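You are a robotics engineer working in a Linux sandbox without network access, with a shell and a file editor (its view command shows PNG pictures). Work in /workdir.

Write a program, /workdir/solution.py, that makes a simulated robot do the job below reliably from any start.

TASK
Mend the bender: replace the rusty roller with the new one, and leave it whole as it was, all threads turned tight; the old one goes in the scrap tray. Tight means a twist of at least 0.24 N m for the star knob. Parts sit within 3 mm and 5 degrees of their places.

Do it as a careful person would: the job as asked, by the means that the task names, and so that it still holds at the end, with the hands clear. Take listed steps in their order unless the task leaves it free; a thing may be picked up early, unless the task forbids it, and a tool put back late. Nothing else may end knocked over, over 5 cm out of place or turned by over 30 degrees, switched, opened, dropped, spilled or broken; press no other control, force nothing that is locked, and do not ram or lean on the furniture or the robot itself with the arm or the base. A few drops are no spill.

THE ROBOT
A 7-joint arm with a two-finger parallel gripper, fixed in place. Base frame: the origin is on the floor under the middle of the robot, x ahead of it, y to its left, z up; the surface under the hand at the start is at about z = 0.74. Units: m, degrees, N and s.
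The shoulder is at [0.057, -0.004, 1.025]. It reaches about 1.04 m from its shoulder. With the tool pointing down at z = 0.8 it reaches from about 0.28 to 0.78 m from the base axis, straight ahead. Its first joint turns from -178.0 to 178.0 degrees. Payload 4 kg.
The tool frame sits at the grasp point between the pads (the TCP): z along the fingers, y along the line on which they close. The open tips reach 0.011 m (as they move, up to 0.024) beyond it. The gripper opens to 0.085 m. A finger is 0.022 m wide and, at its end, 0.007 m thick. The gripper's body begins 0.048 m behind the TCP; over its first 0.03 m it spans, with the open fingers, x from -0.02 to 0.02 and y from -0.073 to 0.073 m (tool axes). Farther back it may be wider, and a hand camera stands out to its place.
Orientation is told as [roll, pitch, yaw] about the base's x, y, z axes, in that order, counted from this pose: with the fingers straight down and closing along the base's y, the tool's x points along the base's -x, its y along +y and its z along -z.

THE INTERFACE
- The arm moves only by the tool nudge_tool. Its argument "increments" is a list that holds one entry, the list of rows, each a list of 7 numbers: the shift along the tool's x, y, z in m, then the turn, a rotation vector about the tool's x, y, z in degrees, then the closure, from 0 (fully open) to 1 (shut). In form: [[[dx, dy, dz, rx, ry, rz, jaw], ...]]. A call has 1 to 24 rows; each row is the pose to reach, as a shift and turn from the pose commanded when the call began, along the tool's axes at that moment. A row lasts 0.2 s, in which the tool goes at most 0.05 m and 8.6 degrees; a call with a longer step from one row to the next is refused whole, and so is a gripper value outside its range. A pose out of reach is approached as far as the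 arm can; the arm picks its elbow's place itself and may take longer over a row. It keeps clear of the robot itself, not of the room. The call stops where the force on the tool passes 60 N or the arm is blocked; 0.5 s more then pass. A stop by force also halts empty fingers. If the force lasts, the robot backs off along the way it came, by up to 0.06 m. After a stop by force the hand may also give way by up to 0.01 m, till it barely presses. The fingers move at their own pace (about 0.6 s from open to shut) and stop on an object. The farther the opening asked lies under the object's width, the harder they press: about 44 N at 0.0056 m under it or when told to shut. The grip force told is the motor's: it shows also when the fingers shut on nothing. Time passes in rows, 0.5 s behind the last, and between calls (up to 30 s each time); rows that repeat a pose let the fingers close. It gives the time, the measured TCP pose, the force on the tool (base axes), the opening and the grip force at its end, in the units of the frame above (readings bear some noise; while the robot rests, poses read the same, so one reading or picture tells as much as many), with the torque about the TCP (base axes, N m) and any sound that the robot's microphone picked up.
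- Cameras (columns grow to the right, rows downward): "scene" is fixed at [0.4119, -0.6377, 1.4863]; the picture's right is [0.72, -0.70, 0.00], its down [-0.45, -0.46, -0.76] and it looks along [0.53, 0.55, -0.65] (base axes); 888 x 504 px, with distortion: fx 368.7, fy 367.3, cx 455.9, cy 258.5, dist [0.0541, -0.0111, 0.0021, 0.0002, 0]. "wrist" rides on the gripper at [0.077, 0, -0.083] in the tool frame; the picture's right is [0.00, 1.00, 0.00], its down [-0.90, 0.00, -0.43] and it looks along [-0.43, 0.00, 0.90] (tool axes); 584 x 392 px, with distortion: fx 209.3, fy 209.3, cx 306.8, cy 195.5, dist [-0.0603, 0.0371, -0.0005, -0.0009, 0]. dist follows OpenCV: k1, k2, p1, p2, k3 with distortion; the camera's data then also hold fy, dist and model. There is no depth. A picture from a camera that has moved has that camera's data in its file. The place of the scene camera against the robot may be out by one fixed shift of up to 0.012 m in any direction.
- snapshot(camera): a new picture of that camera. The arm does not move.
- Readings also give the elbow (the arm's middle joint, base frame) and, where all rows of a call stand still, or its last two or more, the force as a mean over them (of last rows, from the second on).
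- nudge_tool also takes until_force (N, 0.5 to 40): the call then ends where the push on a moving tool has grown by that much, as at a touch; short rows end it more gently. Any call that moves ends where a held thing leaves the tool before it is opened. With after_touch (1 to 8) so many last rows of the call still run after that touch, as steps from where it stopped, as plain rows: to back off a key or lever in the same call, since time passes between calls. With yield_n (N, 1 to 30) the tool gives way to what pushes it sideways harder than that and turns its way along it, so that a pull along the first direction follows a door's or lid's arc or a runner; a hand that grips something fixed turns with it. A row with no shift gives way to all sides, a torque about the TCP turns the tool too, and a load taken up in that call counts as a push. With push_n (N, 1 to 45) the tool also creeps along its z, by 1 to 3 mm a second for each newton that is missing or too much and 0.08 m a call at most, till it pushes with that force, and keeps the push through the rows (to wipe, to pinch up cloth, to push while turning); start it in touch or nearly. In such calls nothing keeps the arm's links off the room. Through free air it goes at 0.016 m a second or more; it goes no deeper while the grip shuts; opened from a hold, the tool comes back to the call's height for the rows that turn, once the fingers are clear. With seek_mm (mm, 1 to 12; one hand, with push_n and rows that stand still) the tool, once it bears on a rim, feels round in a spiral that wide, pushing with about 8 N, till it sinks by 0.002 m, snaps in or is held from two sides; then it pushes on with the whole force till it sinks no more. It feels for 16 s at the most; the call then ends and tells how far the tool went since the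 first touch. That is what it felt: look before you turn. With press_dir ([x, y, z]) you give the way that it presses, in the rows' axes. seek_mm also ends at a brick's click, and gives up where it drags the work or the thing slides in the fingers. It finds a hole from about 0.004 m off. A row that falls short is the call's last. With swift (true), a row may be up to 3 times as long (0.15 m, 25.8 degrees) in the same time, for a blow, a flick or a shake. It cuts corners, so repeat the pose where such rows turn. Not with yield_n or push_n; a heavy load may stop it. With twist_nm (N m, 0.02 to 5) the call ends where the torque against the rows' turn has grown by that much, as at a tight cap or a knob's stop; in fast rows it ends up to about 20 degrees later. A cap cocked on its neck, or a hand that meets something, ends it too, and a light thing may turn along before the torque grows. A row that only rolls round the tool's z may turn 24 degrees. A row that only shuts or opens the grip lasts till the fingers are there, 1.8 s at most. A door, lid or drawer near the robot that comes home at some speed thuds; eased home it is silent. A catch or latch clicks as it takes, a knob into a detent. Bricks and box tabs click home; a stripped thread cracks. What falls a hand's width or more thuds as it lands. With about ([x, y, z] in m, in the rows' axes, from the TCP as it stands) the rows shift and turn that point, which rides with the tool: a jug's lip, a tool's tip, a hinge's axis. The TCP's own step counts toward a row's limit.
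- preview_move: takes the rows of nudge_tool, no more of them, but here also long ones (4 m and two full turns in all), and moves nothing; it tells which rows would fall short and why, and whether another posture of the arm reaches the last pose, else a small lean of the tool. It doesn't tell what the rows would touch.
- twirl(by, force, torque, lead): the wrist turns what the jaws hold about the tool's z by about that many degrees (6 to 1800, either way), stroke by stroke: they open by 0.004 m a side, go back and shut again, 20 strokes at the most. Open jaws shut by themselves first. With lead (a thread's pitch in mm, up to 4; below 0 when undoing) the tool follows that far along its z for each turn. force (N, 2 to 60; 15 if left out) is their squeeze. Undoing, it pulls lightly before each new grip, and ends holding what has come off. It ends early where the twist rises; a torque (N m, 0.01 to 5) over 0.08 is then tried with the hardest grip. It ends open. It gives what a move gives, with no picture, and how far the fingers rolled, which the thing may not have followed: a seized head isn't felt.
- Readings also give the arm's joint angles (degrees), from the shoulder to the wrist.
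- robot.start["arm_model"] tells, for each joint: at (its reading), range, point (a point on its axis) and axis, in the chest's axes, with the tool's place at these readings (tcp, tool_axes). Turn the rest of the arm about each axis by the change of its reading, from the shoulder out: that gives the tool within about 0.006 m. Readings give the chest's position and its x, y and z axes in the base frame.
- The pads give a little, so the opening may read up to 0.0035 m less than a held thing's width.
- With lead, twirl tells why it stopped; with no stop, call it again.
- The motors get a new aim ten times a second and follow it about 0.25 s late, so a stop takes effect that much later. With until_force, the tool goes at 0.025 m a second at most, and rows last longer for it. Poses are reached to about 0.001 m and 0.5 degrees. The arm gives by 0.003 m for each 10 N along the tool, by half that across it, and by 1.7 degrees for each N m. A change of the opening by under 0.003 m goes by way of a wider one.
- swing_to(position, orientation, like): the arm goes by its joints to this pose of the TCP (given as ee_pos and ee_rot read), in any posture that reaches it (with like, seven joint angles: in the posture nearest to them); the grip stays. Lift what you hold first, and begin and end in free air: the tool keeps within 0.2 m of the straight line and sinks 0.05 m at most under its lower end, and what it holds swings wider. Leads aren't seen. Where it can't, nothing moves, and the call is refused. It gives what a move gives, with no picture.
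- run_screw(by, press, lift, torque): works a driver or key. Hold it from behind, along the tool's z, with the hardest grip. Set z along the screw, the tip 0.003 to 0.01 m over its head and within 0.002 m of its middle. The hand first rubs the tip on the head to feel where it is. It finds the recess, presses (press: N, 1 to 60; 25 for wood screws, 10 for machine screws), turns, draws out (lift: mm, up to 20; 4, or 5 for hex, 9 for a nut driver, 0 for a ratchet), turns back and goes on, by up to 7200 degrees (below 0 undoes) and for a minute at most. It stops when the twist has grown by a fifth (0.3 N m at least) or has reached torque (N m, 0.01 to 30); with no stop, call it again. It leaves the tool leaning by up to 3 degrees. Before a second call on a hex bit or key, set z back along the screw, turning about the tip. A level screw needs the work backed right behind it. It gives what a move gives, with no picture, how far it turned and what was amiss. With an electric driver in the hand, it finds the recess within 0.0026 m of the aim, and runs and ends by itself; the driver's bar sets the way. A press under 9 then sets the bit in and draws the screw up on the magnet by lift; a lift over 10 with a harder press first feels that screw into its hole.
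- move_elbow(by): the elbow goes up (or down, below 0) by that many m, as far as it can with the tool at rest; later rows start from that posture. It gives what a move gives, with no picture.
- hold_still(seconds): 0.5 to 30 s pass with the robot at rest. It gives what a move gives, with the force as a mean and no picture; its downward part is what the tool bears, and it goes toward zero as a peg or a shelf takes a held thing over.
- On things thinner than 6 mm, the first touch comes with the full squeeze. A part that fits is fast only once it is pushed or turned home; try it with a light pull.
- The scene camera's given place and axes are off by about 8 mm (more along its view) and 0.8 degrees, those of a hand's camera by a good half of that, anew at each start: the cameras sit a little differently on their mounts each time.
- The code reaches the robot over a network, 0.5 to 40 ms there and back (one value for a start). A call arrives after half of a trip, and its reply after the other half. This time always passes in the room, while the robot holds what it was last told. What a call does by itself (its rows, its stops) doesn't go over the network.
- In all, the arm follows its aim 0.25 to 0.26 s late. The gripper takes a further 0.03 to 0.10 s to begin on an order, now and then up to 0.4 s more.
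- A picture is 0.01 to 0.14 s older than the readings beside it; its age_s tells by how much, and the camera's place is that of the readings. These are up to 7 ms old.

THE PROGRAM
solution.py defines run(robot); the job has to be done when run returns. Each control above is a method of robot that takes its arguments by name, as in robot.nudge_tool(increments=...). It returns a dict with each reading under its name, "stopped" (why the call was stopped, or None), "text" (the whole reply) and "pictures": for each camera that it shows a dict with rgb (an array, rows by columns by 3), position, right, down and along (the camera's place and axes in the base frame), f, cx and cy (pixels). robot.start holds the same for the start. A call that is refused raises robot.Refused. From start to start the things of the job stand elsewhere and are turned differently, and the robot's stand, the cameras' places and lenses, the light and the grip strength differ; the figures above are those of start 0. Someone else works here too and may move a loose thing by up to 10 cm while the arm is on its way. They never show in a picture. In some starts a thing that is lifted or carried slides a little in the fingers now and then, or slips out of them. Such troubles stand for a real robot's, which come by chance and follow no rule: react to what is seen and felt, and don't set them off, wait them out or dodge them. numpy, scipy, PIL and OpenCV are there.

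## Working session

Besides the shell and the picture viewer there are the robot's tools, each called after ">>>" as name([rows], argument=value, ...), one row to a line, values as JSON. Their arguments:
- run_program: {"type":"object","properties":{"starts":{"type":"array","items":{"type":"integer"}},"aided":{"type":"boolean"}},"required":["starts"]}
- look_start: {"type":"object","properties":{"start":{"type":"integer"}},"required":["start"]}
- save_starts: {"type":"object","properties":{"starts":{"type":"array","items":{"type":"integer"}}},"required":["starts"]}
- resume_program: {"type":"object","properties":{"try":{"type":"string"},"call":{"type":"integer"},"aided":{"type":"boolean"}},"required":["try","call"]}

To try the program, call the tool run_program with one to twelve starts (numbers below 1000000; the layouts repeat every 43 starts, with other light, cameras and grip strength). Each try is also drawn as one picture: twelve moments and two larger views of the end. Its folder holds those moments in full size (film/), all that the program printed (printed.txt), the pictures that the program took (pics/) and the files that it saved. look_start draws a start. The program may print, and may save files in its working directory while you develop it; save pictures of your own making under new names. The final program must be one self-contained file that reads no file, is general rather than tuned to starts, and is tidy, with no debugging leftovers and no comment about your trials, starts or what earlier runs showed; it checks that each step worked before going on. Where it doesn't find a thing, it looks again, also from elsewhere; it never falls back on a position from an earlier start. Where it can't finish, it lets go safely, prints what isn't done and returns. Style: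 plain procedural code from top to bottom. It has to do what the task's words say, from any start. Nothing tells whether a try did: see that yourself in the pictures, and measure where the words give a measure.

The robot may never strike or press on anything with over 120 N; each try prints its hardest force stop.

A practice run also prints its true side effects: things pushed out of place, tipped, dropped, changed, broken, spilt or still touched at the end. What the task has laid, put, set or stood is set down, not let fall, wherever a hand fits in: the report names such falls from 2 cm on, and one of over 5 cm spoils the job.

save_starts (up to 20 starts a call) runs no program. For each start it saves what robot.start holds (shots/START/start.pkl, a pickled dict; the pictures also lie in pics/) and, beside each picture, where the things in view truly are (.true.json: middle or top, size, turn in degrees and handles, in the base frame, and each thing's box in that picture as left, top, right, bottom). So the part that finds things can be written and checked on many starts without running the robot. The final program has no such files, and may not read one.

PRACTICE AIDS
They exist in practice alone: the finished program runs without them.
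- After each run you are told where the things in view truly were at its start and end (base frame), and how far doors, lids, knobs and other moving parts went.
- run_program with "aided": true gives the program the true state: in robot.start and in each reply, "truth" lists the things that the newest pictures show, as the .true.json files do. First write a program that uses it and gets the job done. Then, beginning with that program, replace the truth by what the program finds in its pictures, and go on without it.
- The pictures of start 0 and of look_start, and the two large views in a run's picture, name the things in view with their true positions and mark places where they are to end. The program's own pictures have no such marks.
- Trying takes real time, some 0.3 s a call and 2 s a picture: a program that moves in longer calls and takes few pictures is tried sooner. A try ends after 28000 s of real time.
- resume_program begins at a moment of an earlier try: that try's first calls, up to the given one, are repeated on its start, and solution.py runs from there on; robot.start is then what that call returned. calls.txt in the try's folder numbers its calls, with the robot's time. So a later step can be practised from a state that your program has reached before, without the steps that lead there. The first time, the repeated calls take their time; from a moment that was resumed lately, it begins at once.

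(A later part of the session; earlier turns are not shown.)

```bash
cd /workdir && ls && cat mk.sh && wc -l src/* && cat src/a_head.py src/b_vis.py
```

```text
cals14.pkl
colst.py
dv.py
grid.py
kin.py
lib.py
lib2.py
lib3.py
mk.sh
mont.py
pics
runs
shots
solution.py
src
start0
t_cal.py
t_cal2.py
t_cam.py
t_find.py
t_shape.py
t_spot.py
tab.py
v
vis0.py
#!/bin/sh
cd /workdir
if [ "$1" = final ]; then cat src/[a-y]_*.py > solution.py; else cat src/[a-z]_*.py > solution.py; fi
python3 -c "import solution" && wc -l solution.py
   83 src/a_head.py
  136 src/b_vis.py
  123 src/c_fit.py
  182 src/d_move.py
  156 src/e_find.py
  427 src/f_task.py
   67 src/z_dev.py
 1174 total
"""Mend the ring bender: swap its rusty roller for the new one and screw it together again."""
import cv2
import numpy as np
from scipy.optimize import least_squares
from scipy.spatial.transform import Rotation

# Lengths are in m and angles in degrees. The bender's own frame lies under the middle of the
# bridge bar, with u towards the crank and v along the bar.
TABLE = 0.74
PLATE_U, PLATE_V, PLATE_TOP = (-0.0488, 0.1234), 0.114, TABLE + 0.012
POST_V, STUD_TOP = 0.058, TABLE + 0.093
CRANK_HUB, CRANK_HANDLE = np.array([0.062, 0.0]), np.array([0.124, 0.097])
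PITCH = 0.00125
TIGHT = 0.45
CARRY, OVER_CRANK = TABLE + 0.15, TABLE + 0.25

# half: half sizes of a box, or a radius; seat: height of the underside in the bender;
# grip: height of the TCP over the underside; width: the opening when held;
# symmetry: the turn after which it looks the same.
KINDS = {
    "knob": {"half": 0.0167, "lobes": 0.002, "height": 0.024, "seat": TABLE + 0.075, "grip": 0.028,
             "width": 0.035, "opening": 0.048, "colour": "black", "symmetry": 72},
    "bar": {"half": (0.015, 0.082), "height": 0.008, "seat": TABLE + 0.067, "grip": 0.0255,
            "width": 0.030, "opening": 0.042, "colour": "yellow", "symmetry": 180},
    "collar": {"half": 0.015, "height": 0.014, "seat": TABLE + 0.052, "grip": 0.027,
               "width": 0.030, "opening": 0.046, "colour": "brass", "symmetry": 0},
    "roller": {"half": 0.0255, "height": 0.032, "seat": TABLE + 0.020, "grip": 0.029,
               "width": 0.052, "opening": 0.068, "colour": "steel", "symmetry": 0},
    "rusty": {"half": 0.0255, "height": 0.032, "seat": TABLE + 0.020, "grip": 0.028,
              "width": 0.052, "opening": 0.068, "colour": "rust", "symmetry": 0},
    "tray": {"half": (0.06, 0.075), "height": 0.035, "colour": "tin", "symmetry": 180},
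}
BORE, BAR_HOLE = 0.0077, 0.0046
BAR_GRIP = 0.033        # the bar is held this far from its middle, clear of the crank's hub
KNOB_LEAD_IN = 0.0075   # an unscrewed knob rests this far over its seat

FULL_OPENING = 0.0853
# The hand as boxes in the tool frame: x from, x to, half width along y, height over the TCP.
HAND = [(-0.02, 0.02, 0.073, 0.048), (-0.045, 0.045, 0.045, 0.078), (0.04, 0.1, 0.03, 0.06)]
CAMERA_PLACE = np.array([0.077, 0.0, -0.083])
CAMERA_AXES = np.array([[0.0, -0.9026, -0.4305], [1.0, 0.0, 0.0], [0.0, -0.4305, 0.9026]])
TOOL_DOWN = np.diag([-1.0, 1.0, -1.0])
UP = np.array([0.0, 0.0, 1.0])

state = {}
parts = {}


def rotation(vector):
    """Matrix of a rotation vector."""
    return Rotation.from_rotvec(np.array(vector, float), degrees=True).as_matrix()


def turn(angle):
    """Matrix of a turn about the vertical."""
    return rotation([0.0, 0.0, angle])


def from_bender(points):
    """Points (u, v) of the bender's frame as (x, y)."""
    x, y, angle = state["bender"]
    return np.asarray(points, float) @ turn(angle)[:2, :2].T + [x, y]


def to_bender(points):
    """Points (x, y) as (u, v) of the bender's frame."""
    x, y, angle = state["bender"]
    return (np.asarray(points, float) - [x, y]) @ turn(angle)[:2, :2]


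def level_grid(centre, half, step):
    """A square grid of (x, y); rows run along y and columns along x."""
    ticks = np.arange(-round(half / step), round(half / step) + 1) * step
    return np.stack(np.meshgrid(centre[0] + ticks, centre[1] + ticks), -1)


def outside(shape, offsets, angle):
    """How far points lie outside a turned shape; offsets are from its middle."""
    u, v = np.moveaxis(offsets @ turn(angle)[:2, :2], -1, 0)
    if np.ndim(shape["half"]):
        return np.maximum(np.abs(u) - shape["half"][0], np.abs(v) - shape["half"][1])
    return np.hypot(u, v) - shape["half"] - shape.get("lobes", 0.0) * np.cos(5 * np.arctan2(v, u))


# ---------------------------------------------------------------- pictures

def prepare(picture, tool=None):
    """A picture with its colours scaled so that the bench top is white.

    For a wrist picture, tool is the place and the axes of the tool that carried the camera.
    """
    rgb = picture["rgb"].astype(np.float32) + 1.0
    pixels = cv2.blur(rgb, (5, 5))[::3, ::3].reshape(-1, 3)
    pixels = pixels[(pixels[:, 0] > 90) & (pixels[:, 0] < 252)]
    wood = np.array([200.0, 170.0, 138.0])
    for band in (0.09, 0.05, 0.03):
        alike = np.abs(pixels[:, 1:] / pixels[:, :1] - wood[1:] / wood[0]).max(1) < band
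        if alike.sum() > 200:
            wood = np.median(pixels[alike], 0)
    shown = np.ones(rgb.shape[:2], np.float32)
    if tool is not None:
        shown[int(picture["cy"] + 0.14 * picture["fy"]):] = 0.0  # the fingers begin here
    return {"image": rgb / wood.astype(np.float32), "shown": shown, "picture": picture, "tool": tool}


def camera(view, lens=None):
    """Place and axes of the view's camera; lens corrects how the wrist camera sits."""
    picture = view["picture"]
    if view["tool"] is None:
        return picture["position"], np.array([picture[k] for k in ("right", "down", "along")]).T
    lens = state["lens"] if lens is None else lens
    position, axes = view["tool"]
    return (position + axes @ (CAMERA_PLACE + CAMERA_AXES @ lens[:3]),
            axes @ CAMERA_AXES @ Rotation.from_rotvec(lens[3:]).as_matrix())


def project(view, points, lens=None):
    """Pixels of points of the base frame; far outside the picture for points out of view."""
    position, axes = camera(view, lens)
    local = (points - position) @ axes
    x, y = np.moveaxis(local[..., :2] / np.maximum(local[..., 2:], 1e-3), -1, 0)
    picture = view["picture"]
    k1, k2, p1, p2, k3 = picture["dist"]
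    r2 = x * x + y * y
    scale = 1 + r2 * (k1 + r2 * (k2 + r2 * k3))
    pixels = np.stack([x * scale + 2 * p1 * x * y + p2 * (r2 + 2 * x * x),
                       y * scale + 2 * p2 * x * y + p1 * (r2 + 2 * y * y)], -1)
    pixels = pixels * [picture["f"], picture["fy"]] + [picture["cx"], picture["cy"]]
    pixels[r2 > 3.2] = -1000.0
    return pixels


def sample(image, pixels):
    """The image at a two-dimensional array of pixels; zero outside."""
    pixels = pixels.astype(np.float32)
    return cv2.remap(image, pixels[..., 0], pixels[..., 1], cv2.INTER_LINEAR)


def ramp(value, low, high):
    """0 at low, 1 at high."""
    return np.clip((value - low) / (high - low), 0.0, 1.0)


def likeness(view, grid, height, colour):
    """How well each point of a level grid matches a colour, and whether the view shows it."""
    pixels = project(view, np.dstack([grid, np.full(grid.shape[:2], height)]))
    red, green, blue = np.moveaxis(sample(view["image"], pixels), -1, 0)
    cool = (blue - red) / (blue + red + 0.03)
    leafy = (green - red) / (green + red + 0.03)
    light = (red + green + blue) / 3
    grey = ramp(cool, 0.07, 0.12) * ramp(cool, 0.33, 0.28)
    yellow = ramp(cool, -0.12, -0.22) * ramp(leafy, -0.16, -0.10) * ramp(light, 0.12, 0.2)
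    glare = ramp(sample(view["picture"]["rgb"], pixels)[..., 1], 238.0, 250.0)
    match = {"teal": ramp(cool, 0.24, 0.30) * ramp(leafy, 0.15, 0.20),
             "yellow": yellow,
             "brass": np.maximum(yellow, glare),
             "rust": ramp(cool, -0.08, -0.16) * ramp(leafy, -0.09, -0.14),
             "steel": grey * ramp(light, 0.3, 0.4),
             "tin": grey,
             "black": np.maximum(grey * ramp(light, 0.8, 0.65), ramp(light, 0.22, 0.15)),
             "any": np.maximum(ramp(np.abs(cool), 0.1, 0.14), ramp(light, 0.2, 0.15))}[colour]
    shown = sample(view["shown"], pixels) > 0.99
    return (match * shown).astype(np.float32), shown.astype(np.float32)


def match_shape(match, shown, shape, angle, step, rim, shift=(0.0, 0.0)):
    """For each place of a turned shape: the mean match inside it less that in a rim around it."""
    offsets = level_grid((0, 0), np.linalg.norm(shape["half"]) + np.hypot(*shift) + 1.5 * rim, step)
    distance = outside(shape, offsets - turn(angle)[:2, :2] @ shift, angle)
    inner = ramp(distance, step / 2, -step / 2)
    if not np.ndim(shape["half"]):
        inner = inner * (np.linalg.norm(offsets, axis=2) > BORE)
    means = []
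    for weights in (inner, ramp(distance, -step / 2, step / 2) * (distance < rim)):
        weights = (weights / weights.sum()).astype(np.float32)
        seen = cv2.filter2D(shown, -1, weights, borderType=cv2.BORDER_CONSTANT)
        total = cv2.filter2D(match, -1, weights, borderType=cv2.BORDER_CONSTANT)
        means.append(total / np.maximum(seen, 0.7))
    return means[0] - means[1]


def spot_bender(view, centre, half, step):
    """Score and rough frame of the best match for a teal plate under a yellow bar."""
    grid = level_grid(centre, half, step)
    teal = likeness(view, grid, PLATE_TOP, "teal")
    yellow = likeness(view, grid, KINDS["knob"]["seat"], "yellow")
    yellow = (cv2.dilate(yellow[0], np.ones((3, 3))), yellow[1])
    plate = {"half": (np.ptp(PLATE_U) / 2, PLATE_V)}
    best = (0.0, None)
    for angle in range(-180, 180, 5):
        on_plate = match_shape(*teal, plate, angle, step, 0.03, (np.mean(PLATE_U), 0.0))
        on_bar = match_shape(*yellow, {"half": (0.02, 0.05)}, angle, step, 0.03)
        score = np.maximum(on_plate, 0) * np.sqrt(np.maximum(on_bar, 0))
        at = np.unravel_index(score.argmax(), score.shape)
        if score[at] > best[0]:
            best = (float(score[at]), np.array([*grid[at], angle]))
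    return best


def spot_things(view, kind, centre, half, base=TABLE):
    """Likely places of things of a kind that stand at height base: (score, pose), best first.

    A pose is x, y, the height of the underside, the turn, and the tilts about x and y.
    """
    shape = KINDS[kind]
    step = 0.004 if kind == "tray" else 0.002
    grid = level_grid(centre, half + np.linalg.norm(shape["half"]) + 0.02, step)
    match, shown = likeness(view, grid, base + shape["height"], shape["colour"])
    angles = range(0, shape["symmetry"] or 1, 12 if kind == "knob" else 4)
    scores = np.array([match_shape(match, shown, shape, a, step, 0.012) for a in angles])
    score = scores.max(0) * (np.linalg.norm(grid - centre[:2], axis=2) < half)
    found = []
    while len(found) < 4 and score.max() > 0.4:
        at = np.unravel_index(score.argmax(), score.shape)
        angle = angles[scores[:, at[0], at[1]].argmax()]
        found.append((float(score[at]), np.array([*grid[at], base, angle, 0.0, 0.0])))
        score[outside(shape, grid - grid[at], angle) < 0.015] = 0.0
    return found
```

```bash
cd /workdir && cat src/c_fit.py src/d_move.py
```

```text
# ---------------------------------------------------------------- outlines
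# An outline is an array of rows: a point on the edge of a level face, the way the edge runs
# there (with the face on its left), and the depth of the wall that may show below it.

def rectangle(u_range, v_half, height, counts, wall=0.0):
    """Outline of a level rectangle, short of its corners."""
    near, far = u_range
    corners = np.array([(far, -v_half), (far, v_half), (near, v_half), (near, -v_half)])
    rows = []
    for start, end, count in zip(corners, np.roll(corners, -1, 0), counts * 2):
        way = (end - start) / np.linalg.norm(end - start)
        rows += [[*point, height, *way, 0.0, wall]
                 for point in np.linspace(start + 0.004 * way, end - 0.004 * way, count)]
    return np.array(rows)


def circle(radius, height, count, v=0.0, lobes=0.0, wall=0.0):
    """Outline of a level disc, or of a five-lobed star."""
    a = np.linspace(0, 2 * np.pi, count, endpoint=False)
    points = (radius + lobes * np.cos(5 * a))[:, None] * np.stack([np.cos(a), np.sin(a)], 1)
    ways = np.roll(points, -1, 0) - np.roll(points, 1, 0)
    ways /= np.linalg.norm(ways, axis=1, keepdims=True)
    return np.column_stack([points + [0.0, v], np.full(count, height), ways,
                            np.zeros(count), np.full(count, wall)])


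def seen_outline(view, outline, position, axes, lens=None):
    """Pixels and outward normals of an outline whose frame has this place and these axes."""
    points, ways = outline[:, :3] @ axes.T + position, outline[:, 3:6] @ axes.T
    facing = (np.cross(ways, axes[:, 2]) * (camera(view)[0] - points)).sum(1) > 0
    points = points - (facing * outline[:, 6])[:, None] * axes[:, 2]
    pixels = project(view, points, lens)
    normals = (project(view, points + 0.0005 * ways, lens) - pixels)[:, ::-1] * [-1, 1]
    return pixels, normals / np.maximum(np.linalg.norm(normals, axis=1, keepdims=True), 1e-9)


def find_edges(view, pixels, normals, reach, tone):
    """How far along each normal the colour changes most, and by how much.

    tone weighs red, green and blue so that the inside is the higher; None takes any change.
    """
    steps = np.arange(-reach - 1.5, reach + 1.6, 0.5)
    sideways = normals[:, None, ::-1] * [1, -1]
    line = pixels[:, None] + steps[:, None] * normals[:, None]
    profile = sum(sample(view["image"], line + k * sideways) for k in (-0.7, 0.0, 0.7)) / 3
    change = profile[:, :-4] - profile[:, 4:]
    strength = np.linalg.norm(change, axis=2) if tone is None else change @ tone
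    rows, best = np.arange(len(pixels)), strength[:, 1:-1].argmax(1) + 1
    before, peak, after = (strength[rows, best + k] for k in (-1, 0, 1))
    offset = steps[best + 2] + 0.25 * (after - before) / np.maximum(2 * peak - before - after, 1e-6)
    height, width = view["image"].shape[:2]
    inside = (line.min(1) > 1).all(1) & (line.max(1) < [width - 2, height - 2]).all(1)
    return offset, peak * (inside & (peak >= before) & (peak >= after))


def fit_outline(views, draw, start, spread, reaches, tone=None):
    """Adjust the numbers x till the pixels of draw(view, x) lie on edges in all views.

    spread tells how far off each number may be at the start. Returns x and, for each view,
    the share of the outline that found its edge.
    """
    start, spread = np.array(start, float), np.array(spread, float)
    scaled = np.zeros(len(start))
    for reach in reaches:
        drawn = [draw(view, start + scaled * spread) for view in views]
        offset, strength = np.hstack([find_edges(view, *lines, reach, tone)
                                      for view, lines in zip(views, drawn)])
        pixels, normals = np.hstack(drawn)
        used = strength > 0.06

        def misfit(trial):
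            moved = np.vstack([draw(view, start + trial * spread)[0] for view in views]) - pixels
            return np.where(used, (moved * normals).sum(1) - offset, 0.0)

        scaled = least_squares(lambda trial: np.r_[misfit(trial), 0.3 * trial], scaled,
                               loss="cauchy", f_scale=0.15 * reach, max_nfev=12).x
    good = used & (np.abs(misfit(scaled)) < 0.8)
    return start + scaled * spread, good.reshape(len(views), -1).mean(1)


def calibrate(views, rough):
    """Fit the bender's plate in wrist views; gives its frame and how the camera really sits."""
    plate = rectangle(PLATE_U, PLATE_V, PLATE_TOP, (26, 20), PLATE_TOP - TABLE)

    def draw(view, x):
        return seen_outline(view, plate, [x[0], x[1], 0.0], turn(x[2]), x[3:])

    spread = [0.005, 0.005, 2.0] + [0.003] * 3 + [0.008] * 3
    x, shares = fit_outline(views, draw, [*rough, *np.zeros(6)], spread, (10, 6, 3, 2),
                            np.array([-1.0, 0.0, 1.0]))
    return x[:3], x[3:], shares


def outline_of(kind):
    """Outline of the top face of a kind of thing, with its holes."""
    shape = KINDS[kind]
    half, height = shape["half"], shape["height"]
    if kind == "knob":
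        return circle(half, height - 0.0003, 60, lobes=shape["lobes"], wall=0.009)
    if kind == "bar":
        return np.vstack([rectangle((-half[0], half[0]), half[1], height, (24, 8)),
                          circle(BAR_HOLE, height, 12, -POST_V), circle(BAR_HOLE, height, 12, POST_V)])
    return np.vstack([circle(half, height, 48), circle(BORE, height, 20)])


def pose_axes(pose):
    """Axes of a thing in this pose."""
    return rotation([pose[4], pose[5], 0.0]) @ turn(pose[3])


def fit_thing(views, kind, guess):
    """Pose of a thing from its edges, and the share of them that the poorest view shows.

    Its height and tilt are measured only with two views or more.
    """
    outline = outline_of(kind)
    free = 1.0 if len(views) > 1 else 0.001
    spread = [0.003, 0.003, 0.004 * free, 5.0, 1.0 * free, 1.0 * free]
    pose, shares = fit_outline(views, lambda view, x: seen_outline(view, outline, x[:3], pose_axes(x)),
                               guess, spread, (5, 3, 2))
    return pose, shares.min()


# ---------------------------------------------------------------- moving the arm

def tool_pose():
    """Measured place and axes of the tool."""
    reading = state["reading"]
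    turned = Rotation.from_euler("xyz", reading["ee_rot"], degrees=True).as_matrix()
    return np.array(reading["ee_pos"], float), turned @ TOOL_DOWN


def tool_axes(yaw, lean):
    """Axes of the tool when it is turned by yaw and then leaned by a rotation vector."""
    return rotation(lean) @ turn(yaw) @ TOOL_DOWN


def between(first, second):
    """Rotation vector that takes the first axes to the second, along the first."""
    return Rotation.from_matrix(first.T @ second).as_rotvec(degrees=True)


def middle_yaw(point):
    """The yaw at which the last joint is in the middle of its range: the camera is outermost."""
    return np.degrees(np.arctan2(*(point[:2] - state["shoulder"][:2])[::-1])) - 180.0


def nearest(angle, wish, period):
    """The angle, give or take whole periods, that is nearest to the wish."""
    return angle + period * round((wish - angle) / period)


def attitude():
    """Commanded yaw and lean; the yaw counts whole turns as the last joint does."""
    position, axes = state["aim"]
    lean = np.cross(-UP, axes[:, 2])
    size = np.linalg.norm(lean)
    lean = lean * np.degrees(np.arcsin(size)) / max(size, 1e-9)
    level = rotation(-lean) @ axes @ TOOL_DOWN
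    yaw = np.degrees(np.arctan2(level[1, 0], level[0, 0]))
    return nearest(yaw, middle_yaw(position) + state["reading"]["joint angles"][6], 360), lean


def lean_to_reach(point, heading=None):
    """The least lean, towards a heading or else outwards, that brings a point in reach; or None."""
    heading = middle_yaw(point) + 180.0 if heading is None else heading
    for angle in range(0, 41):
        lean = -angle * turn(heading)[:, 1]
        wrist = point + state["hand length"] * rotation(lean) @ UP
        if np.linalg.norm(wrist - state["shoulder"]) < 0.955 * state["arm length"]:
            return lean
    return None


def jaw_for(opening):
    """Closure that gives this opening."""
    return max(0.0, 1.0 - opening / FULL_OPENING)


def nudge(rows, **options):
    """Run rows (shift, turn, closure) and keep track of the commanded pose; True if not stopped."""
    rows = np.array(rows, float)
    position, axes = state["aim"]
    state["reading"] = state["robot"].nudge_tool(increments=[rows.tolist()], **options)
    state["jaw"] = rows[-1, 6]
    stopped, shift = state["reading"]["stopped"], axes @ rows[-1, :3]
    if not stopped and "push_n" not in options:
        state["aim"] = (position + shift, axes @ rotation(rows[-1, 3:6]))
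    elif "until_force" in options and shift.any():
        done = (tool_pose()[0] - position) @ shift / (shift @ shift)
        state["aim"] = (position + done * shift, axes @ rotation(done * rows[-1, 3:6]))
    else:
        state["aim"] = tool_pose()
    return not stopped


def set_jaw(jaw, rest=0):
    """Open or shut the fingers where the hand is."""
    nudge([[0.0] * 6 + [jaw]] * (1 + rest))


def glide(point, yaw=None, lean=None, step=0.04, rest=0, **options):
    """Go in a straight line; True if nothing stopped the hand."""
    while True:
        position, axes = state["aim"]
        yaw_now, lean_now = attitude()
        way = np.array(point, float) - position
        by_yaw = 0.0 if yaw is None else yaw - yaw_now
        by_lean = np.zeros(3) if lean is None else lean - lean_now
        count = int(max(np.linalg.norm(way) / step, np.hypot(by_yaw, np.linalg.norm(by_lean)) / 8)) + 1
        rows = [[*axes.T @ way * f, *between(axes, tool_axes(yaw_now + f * by_yaw, lean_now + f * by_lean)),
                 state["jaw"]] for f in np.arange(1, min(count, 20) + 1) / count]
        if count <= 20:
            return nudge(rows + rows[-1:] * rest, **options)
        if not nudge(rows, **options):
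            return False


def move(point, yaw=None, lean=None, rest=3):
    """Go through free air and make sure that the hand arrived; False if it was stopped."""
    yaw = attitude()[0] if yaw is None else yaw
    lean = attitude()[1] if lean is None else lean
    for attempt in range(4):
        if not glide(point, yaw, lean, 0.03 if state["held"] else 0.04, rest):
            return False
        (position, axes), (aimed, aimed_axes) = tool_pose(), state["aim"]
        error = between(aimed_axes, axes)
        if np.linalg.norm(position - aimed) < (0.003 if rest else 0.008) and np.abs(error).max() < 2.0:
            if rest:
                state["aim"] = (aimed + 0.4 * (position - aimed), aimed_axes @ rotation(0.4 * error))
            return True
        if attempt:
            state["reading"] = state["robot"].move_elbow(by=0.3)
        state["aim"], rest = tool_pose(), max(rest, 2)
    raise RuntimeError("the arm does not reach where it has to go")


def safe_height(start, end):
    """Height of the TCP at which the hand clears the bender on its way between two places."""
    way = to_bender(np.linspace(start[:2], end[:2], 40))
    if (np.linalg.norm(way - CRANK_HANDLE, axis=1).min() < 0.115
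            or np.linalg.norm(way - CRANK_HUB, axis=1).min() < 0.055):
        return OVER_CRANK
    return CARRY


def travel(point, yaw=None, lean=None):
    """Go up, across and down to a point; False if the hand was stopped."""
    here = state["aim"][0]
    height = safe_height(here, point) if np.linalg.norm((point - here)[:2]) > 0.01 else 0.0
    stops = [[*p[:2], height] for p in (here, point) if p[2] < height - 0.004]
    for stop in np.array(stops):
        over_goal = np.linalg.norm((stop - point)[:2]) < 1e-6
        stop_lean = lean if over_goal and lean is not None else attitude()[1]
        needed = lean_to_reach(stop)
        if needed is not None and np.linalg.norm(needed) > np.linalg.norm(stop_lean):
            stop_lean = needed
        if not move(stop, yaw if over_goal else None, stop_lean, rest=0):
            return False
    return move(point, yaw, lean)


def lower(point, force=4.0, step=0.005):
    """Go straight on with care; True if the hand got there without touching anything."""
    return glide(point, step=step, until_force=force)


def relax():
    """Give way till the hand no longer presses on what it holds or touches."""
    for _ in range(4):
        set_jaw(state["jaw"], rest=2)
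        force = np.array(state["reading"].get("mean force", state["reading"]["force"]))
        if np.abs(force).max() < 2.5:
            break
        nudge([[*state["aim"][1].T @ (force * [0.00015, 0.00015, 0.0003]), 0.0, 0.0, 0.0, state["jaw"]]])
    state["aim"] = tool_pose()


def snapshot():
    """A view from the wrist camera."""
    set_jaw(state["jaw"])
    return prepare(state["robot"].snapshot(camera="wrist")["pictures"]["wrist"], tool_pose())


def look_down(spot, height=None, yaw=None):
    """A view from the wrist camera, placed over a spot with the TCP at a height; None if stopped."""
    if yaw is None:
        far = lean_to_reach(np.array([*spot[:2], height or CARRY]))
        yaw = middle_yaw(spot) if far is None or far.any() else work_yaw(spot)
    lean = np.zeros(3)
    for _ in range(4):
        point = np.array([*spot[:2], 0.0]) - tool_axes(yaw, lean) @ CAMERA_PLACE
        point[2] = max(height or CARRY, safe_height(point, point))
        while lean_to_reach(point) is None:
            point[:2] += 0.05 * (state["shoulder"] - point)[:2]
        lean = lean_to_reach(point)
    return snapshot() if travel(point, yaw, lean) else None


def work_yaw(point):
    """The yaw at which the fingers close across the bar, if the last joint allows it there."""
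    middle = middle_yaw(point)
    return float(np.clip(nearest(state["bender"][2] - 90.0, middle, 360), middle - 140, middle + 140))
```

```bash
cd /workdir && cat src/e_find.py src/z_dev.py
```

```text
# ---------------------------------------------------------------- finding things

def begin(robot):
    """Take the arm's measures, and bring its elbow up and its wrist to the middle of its range."""
    model = robot.start["arm_model"]
    joints = np.array(model["point"])
    state.clear()
    parts.clear()
    state.update({"robot": robot, "reading": robot.start, "jaw": 0.0, "held": None, "lens": np.zeros(6),
                  "shoulder": robot.start["chest position"] + joints[1] @ robot.start["chest axes"],
                  "arm length": np.linalg.norm(np.diff(joints[[1, 3, 5]], axis=0), axis=1).sum(),
                  "hand length": np.linalg.norm(joints[5] - model["tcp"])})
    state["aim"] = tool_pose()
    point = np.array([*tool_pose()[0][:2], TABLE + 0.4])
    move(point, rest=0)
    heading = middle_yaw(point) + 180.0
    state["reading"] = robot.swing_to(position=point.tolist(), orientation=[0.0, 0.0, nearest(heading + 180, 0, 360)],
                                      like=[heading, 15.0, 0.0, 75.0, 0.0, 90.0, 0.0])
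    state["aim"] = tool_pose()


def rough_benders():
    """Rough frames of what looks like the bender, from one lookout after another."""
    robot = state["robot"]
    for heading in (None, 0, -50, 50, -100, 100):
        if heading is not None:
            point = turn(heading) @ [0.5, 0.0, TABLE + 0.38]
            move(point, middle_yaw(point), np.zeros(3))
        for view in (prepare(robot.snapshot(camera="scene")["pictures"]["scene"]), snapshot()):
            score, frame = spot_bender(view, (0.0, 0.0), 0.95, 0.006)
            if score > 0.2:
                yield frame


def survey_bender():
    """Find the bender and measure it and the wrist camera from several sides; gives the views."""
    lookouts = [(-0.04, 0.0, 0.29, -270), (0.04, 0.05, 0.25, -270), (0.05, 0.14, 0.29, -180),
                (0.05, -0.12, 0.29, -180), (0.04, 0.04, 0.25, -90), (-0.09, 0.04, 0.25, -90),
                (-0.01, 0.0, 0.17, -90)]
    for state["bender"] in rough_benders():
        views = []
        for u, v, height, yaw in lookouts:
            spot = from_bender([u, v])
            yaw = nearest(state["bender"][2] + yaw, middle_yaw(spot), 360)
            views.append(look_down(spot, TABLE + height + (0.0 if views else 0.04), yaw))
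            if len(views) == 1:
                score, frame = spot_bender(views[0], spot, 0.3, 0.004)
                if score < 0.25:
                    break
                state["bender"] = frame
        else:
            frame, lens, shares = calibrate(views, state["bender"])
            if np.median(shares) > 0.55 and shares.min() > 0.3:
                state["bender"], state["lens"] = frame, lens
                return views
        move(np.array([*state["aim"][0][:2], TABLE + 0.33]), rest=0)
    raise RuntimeError("the bender was not found")


def seat_of(name):
    """Pose of a part in its place in the bender."""
    part = parts[name]
    return np.array([*from_bender([0.0, part["post"]]), KINDS[part["kind"]]["seat"],
                     state["bender"][2], 0.0, 0.0])


def take_stock(views):
    """List the parts: which post the rusty roller is on, and where the loose things seem to be."""
    rust = [sum(likeness(view, level_grid(from_bender([0.0, v]), 0.03, 0.002), TABLE + 0.04, "rust")[0].sum()
                for view in views) for v in (-POST_V, POST_V)]
    if max(rust) < 2 * min(rust) + 20:
        raise RuntimeError("it is not clear which roller is the rusty one")
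    post = POST_V if rust[1] > rust[0] else -POST_V
    for name, kind, v in (("first knob", "knob", post), ("second knob", "knob", -post), ("bar", "bar", 0.0),
                          ("collar", "collar", post), ("rusty roller", "rusty", post)):
        parts[name] = {"kind": kind, "post": v, "mounted": True}
        parts[name]["pose"] = seat_of(name)
    for name, kind in (("new roller", "roller"), ("tray", "tray")):
        parts[name] = {"kind": kind, "post": post, "mounted": False, "pose": None}
        found = [(score, pose) for view in views[:4]
                 for score, pose in spot_things(view, kind, view["tool"][0], 0.5)
                 if score > 0.7 and not taken(name, pose)]
        if found:
            parts[name]["pose"] = max(found, key=lambda each: each[0])[1]


def taken(name, pose):
    """Whether what was spotted there belongs to the bender, or is another part of the same kind."""
    u, v = to_bender(pose[:2])
    kind = parts[name]["kind"]
    if kind != "bar" and min(np.hypot(u, abs(v) - POST_V), np.hypot(*([u, v] - CRANK_HUB))) < 0.03:
        return True
    return any(other != name and part["kind"] == kind and np.linalg.norm(part["pose"][:2] - pose[:2]) < 0.02
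               for other, part in parts.items())


def ground(spot):
    """Height of what a loose part would lie on there."""
    u, v = to_bender(spot[:2])
    if PLATE_U[0] < u < PLATE_U[1] and abs(v) < PLATE_V:
        return PLATE_TOP
    return TABLE + 0.004 if in_tray(spot, 0.0) else TABLE


def in_tray(spot, margin):
    """Whether a spot lies this far inside the tray."""
    tray = parts["tray"]["pose"]
    return tray is not None and outside(KINDS["tray"], spot[:2] - tray[:2], tray[3]) < -margin


def search_views(spot):
    """Wide views of the bench: first around a spot, then farther and farther from it."""
    spots = from_bender([(-0.1, v) for v in (-0.45, -0.2, 0.05, 0.3, 0.55)] + [(0.1, 0.3), (0.05, 0.05)])
    spots = sorted(spots, key=lambda each: np.linalg.norm(each - spot))
    for each in [spot + 0.05 * turn(state["bender"][2])[:2, 1]] + spots:
        view = look_down(each, OVER_CRANK + 0.02)
        if view is not None:
            yield view


def examine(name, guess, at_base=False):
    """Look straight down on where a part is thought to be; its pose and the view, or None."""
    kind = parts[name]["kind"]
    view = look_down(guess[:2])
    if view is None:
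        return None
    base = guess[2] if at_base else ground(guess)
    for _, pose in spot_things(view, kind, guess, 0.01 if at_base else 0.06, base)[:3]:
        if at_base or not taken(name, pose):
            pose[2] = base if at_base else ground(pose)
            pose, share = fit_thing([view], kind, pose)
            if share > 0.55:
                return pose, view
    return None


def locate(name):
    """Find a loose part, where it was last or else anywhere on the bench; gives the view from over it."""
    part = parts[name]
    last = part["pose"]
    found = None if last is None else examine(name, last)
    tried = []
    for view in () if found else search_views(from_bender([-0.1, 0.1]) if last is None else last[:2]):
        for score, guess in spot_things(view, part["kind"], view["tool"][0], 0.4):
            new = all(np.linalg.norm(guess[:2] - each[:2]) > 0.02 for each in tried)
            if not found and new and score > 0.55 and not taken(name, guess):
                tried.append(guess)
                found = examine(name, guess)
        if found:
            break
    if not found:
        raise RuntimeError(f"the {name} was not found")
    part["pose"] = found[0]
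    return found[1]



# ======== development wrapper
import pickle, sys, traceback, time
DEV = {"depth": 0, "n": 0, "t": 0.0, "calls": 0, "truth": []}
def log(*a):
    with open("log.txt", "a") as f:
        print(f"{DEV['t']:.0f}", " " * DEV["depth"], *a, file=f)
def short(x):
    if isinstance(x, np.ndarray): return str(np.round(x, 4).tolist()) if x.size < 10 else "arr"
    if isinstance(x, dict): return "view" if "image" in x else "dict"
    if isinstance(x, (list, tuple)): return "[" + ",".join(short(y) for y in x[:6]) + "]"
    if isinstance(x, float): return f"{x:.4g}"
    return getattr(x, "__name__", str(x))
def traced(fn, quiet):
    def inner(*a, **k):
        if not quiet: log(">", fn.__name__, *[short(x) for x in a])
        DEV["depth"] += 1
        try: r = fn(*a, **k)
        finally: DEV["depth"] -= 1
        log("<", fn.__name__, *([short(x) for x in a if isinstance(x, str)]), "=", short(r))
        return r
    inner.__name__ = fn.__name__
    return inner
for _n in ("survey_bender take_stock examine locate pick_loose pick_mounted still_mounted bring set_down park find_tray scrap slide_on is_home "
           "unscrew screw_down tighten fasten lift let_go relax mount right_up turn_over check_grip").split():
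    if _n in globals(): globals()[_n] = traced(globals()[_n], False)
for _n in "spot_bender calibrate spot_things fit_thing fit_held plan_grip free_spot close_on".split():
    if _n in globals(): globals()[_n] = traced(globals()[_n], True)
class Spy:
    def __init__(self, robot):
        self.robot, self.start, self.Refused = robot, robot.start, robot.Refused
    def __getattr__(self, name):
        def call(**k):
            r = getattr(self.robot, name)(**k)
            DEV["calls"] += 1
            if name == "snapshot":
                DEV["n"] += 1
                f, who = sys._getframe(1), []
                while f:
                    if f.f_code.co_name not in ("inner", "snapshot", "look_down", "run", "<listcomp>", "bring") and f.f_code.co_name in globals(): who.append(f.f_code.co_name)
                    f = f.f_back
                tag = f"p{DEV['n']:03d}_{who[0] if who else ''}"
                pic = dict(r["pictures"][k["camera"]]); rgb = pic.pop("rgb")
                cv2.imwrite(tag + ".png", rgb[..., ::-1])
                rd = state["reading"]
                pickle.dump(dict(pic=pic, ee_pos=rd["ee_pos"], ee_rot=rd["ee_rot"], width=rd["width"], truth=r.get("truth"), camera=k["camera"],
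                                 state={q: state.get(q) for q in ("lens", "bender", "held")}, parts=parts, who=who), open(tag + ".pkl", "wb"))
                log("PIC", tag, [(t["name"], t["centre"], t["yaw"], t["tilt"]) for t in r.get("truth") or [] if "centre" in t and (t["tilt"] or
                    state.get("held") and np.linalg.norm(np.array(t["centre"]) - rd["ee_pos"]) < 0.045) and "leaf" not in t["name"]] or "")
            elif "ee_pos" in r:
                DEV["t"] = r["time_s"]
                known = {"joints allow a turn about the tool's z of", "stopped", "text", "time_s", "ee_pos", "ee_rot", "force", "mean force", "torque", "width",
                         "grasp_force", "joint angles", "elbow", "chest position", "chest axes", "truth", "pictures", "arm_model"}
                ex = {q: v for q, v in r.items() if q not in known and not q.startswith("stopped")}
                opt = {q: v for q, v in k.items() if q != "increments"}
                log(f".{DEV['calls']}", len(k["increments"][0]) if "increments" in k else name, opt or "", r["ee_pos"], r["ee_rot"], "F", r.get("mean force", r["force"]),
                    "Tz", r["torque"][2], "w", r["width"], "j", [round(x) for x in r["joint angles"]][2::4],
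                    (r["stopped"] or "").replace("the force on the tool changed by as much as was asked; the commanded pose now lies on the row's line", "TOUCH")[:150], ex or "")
            return r
        return call
real_run = run
def run(robot):
    try:
        real_run(Spy(robot))
    except Exception:
        log(traceback.format_exc()); print(traceback.format_exc()[-600:])
```

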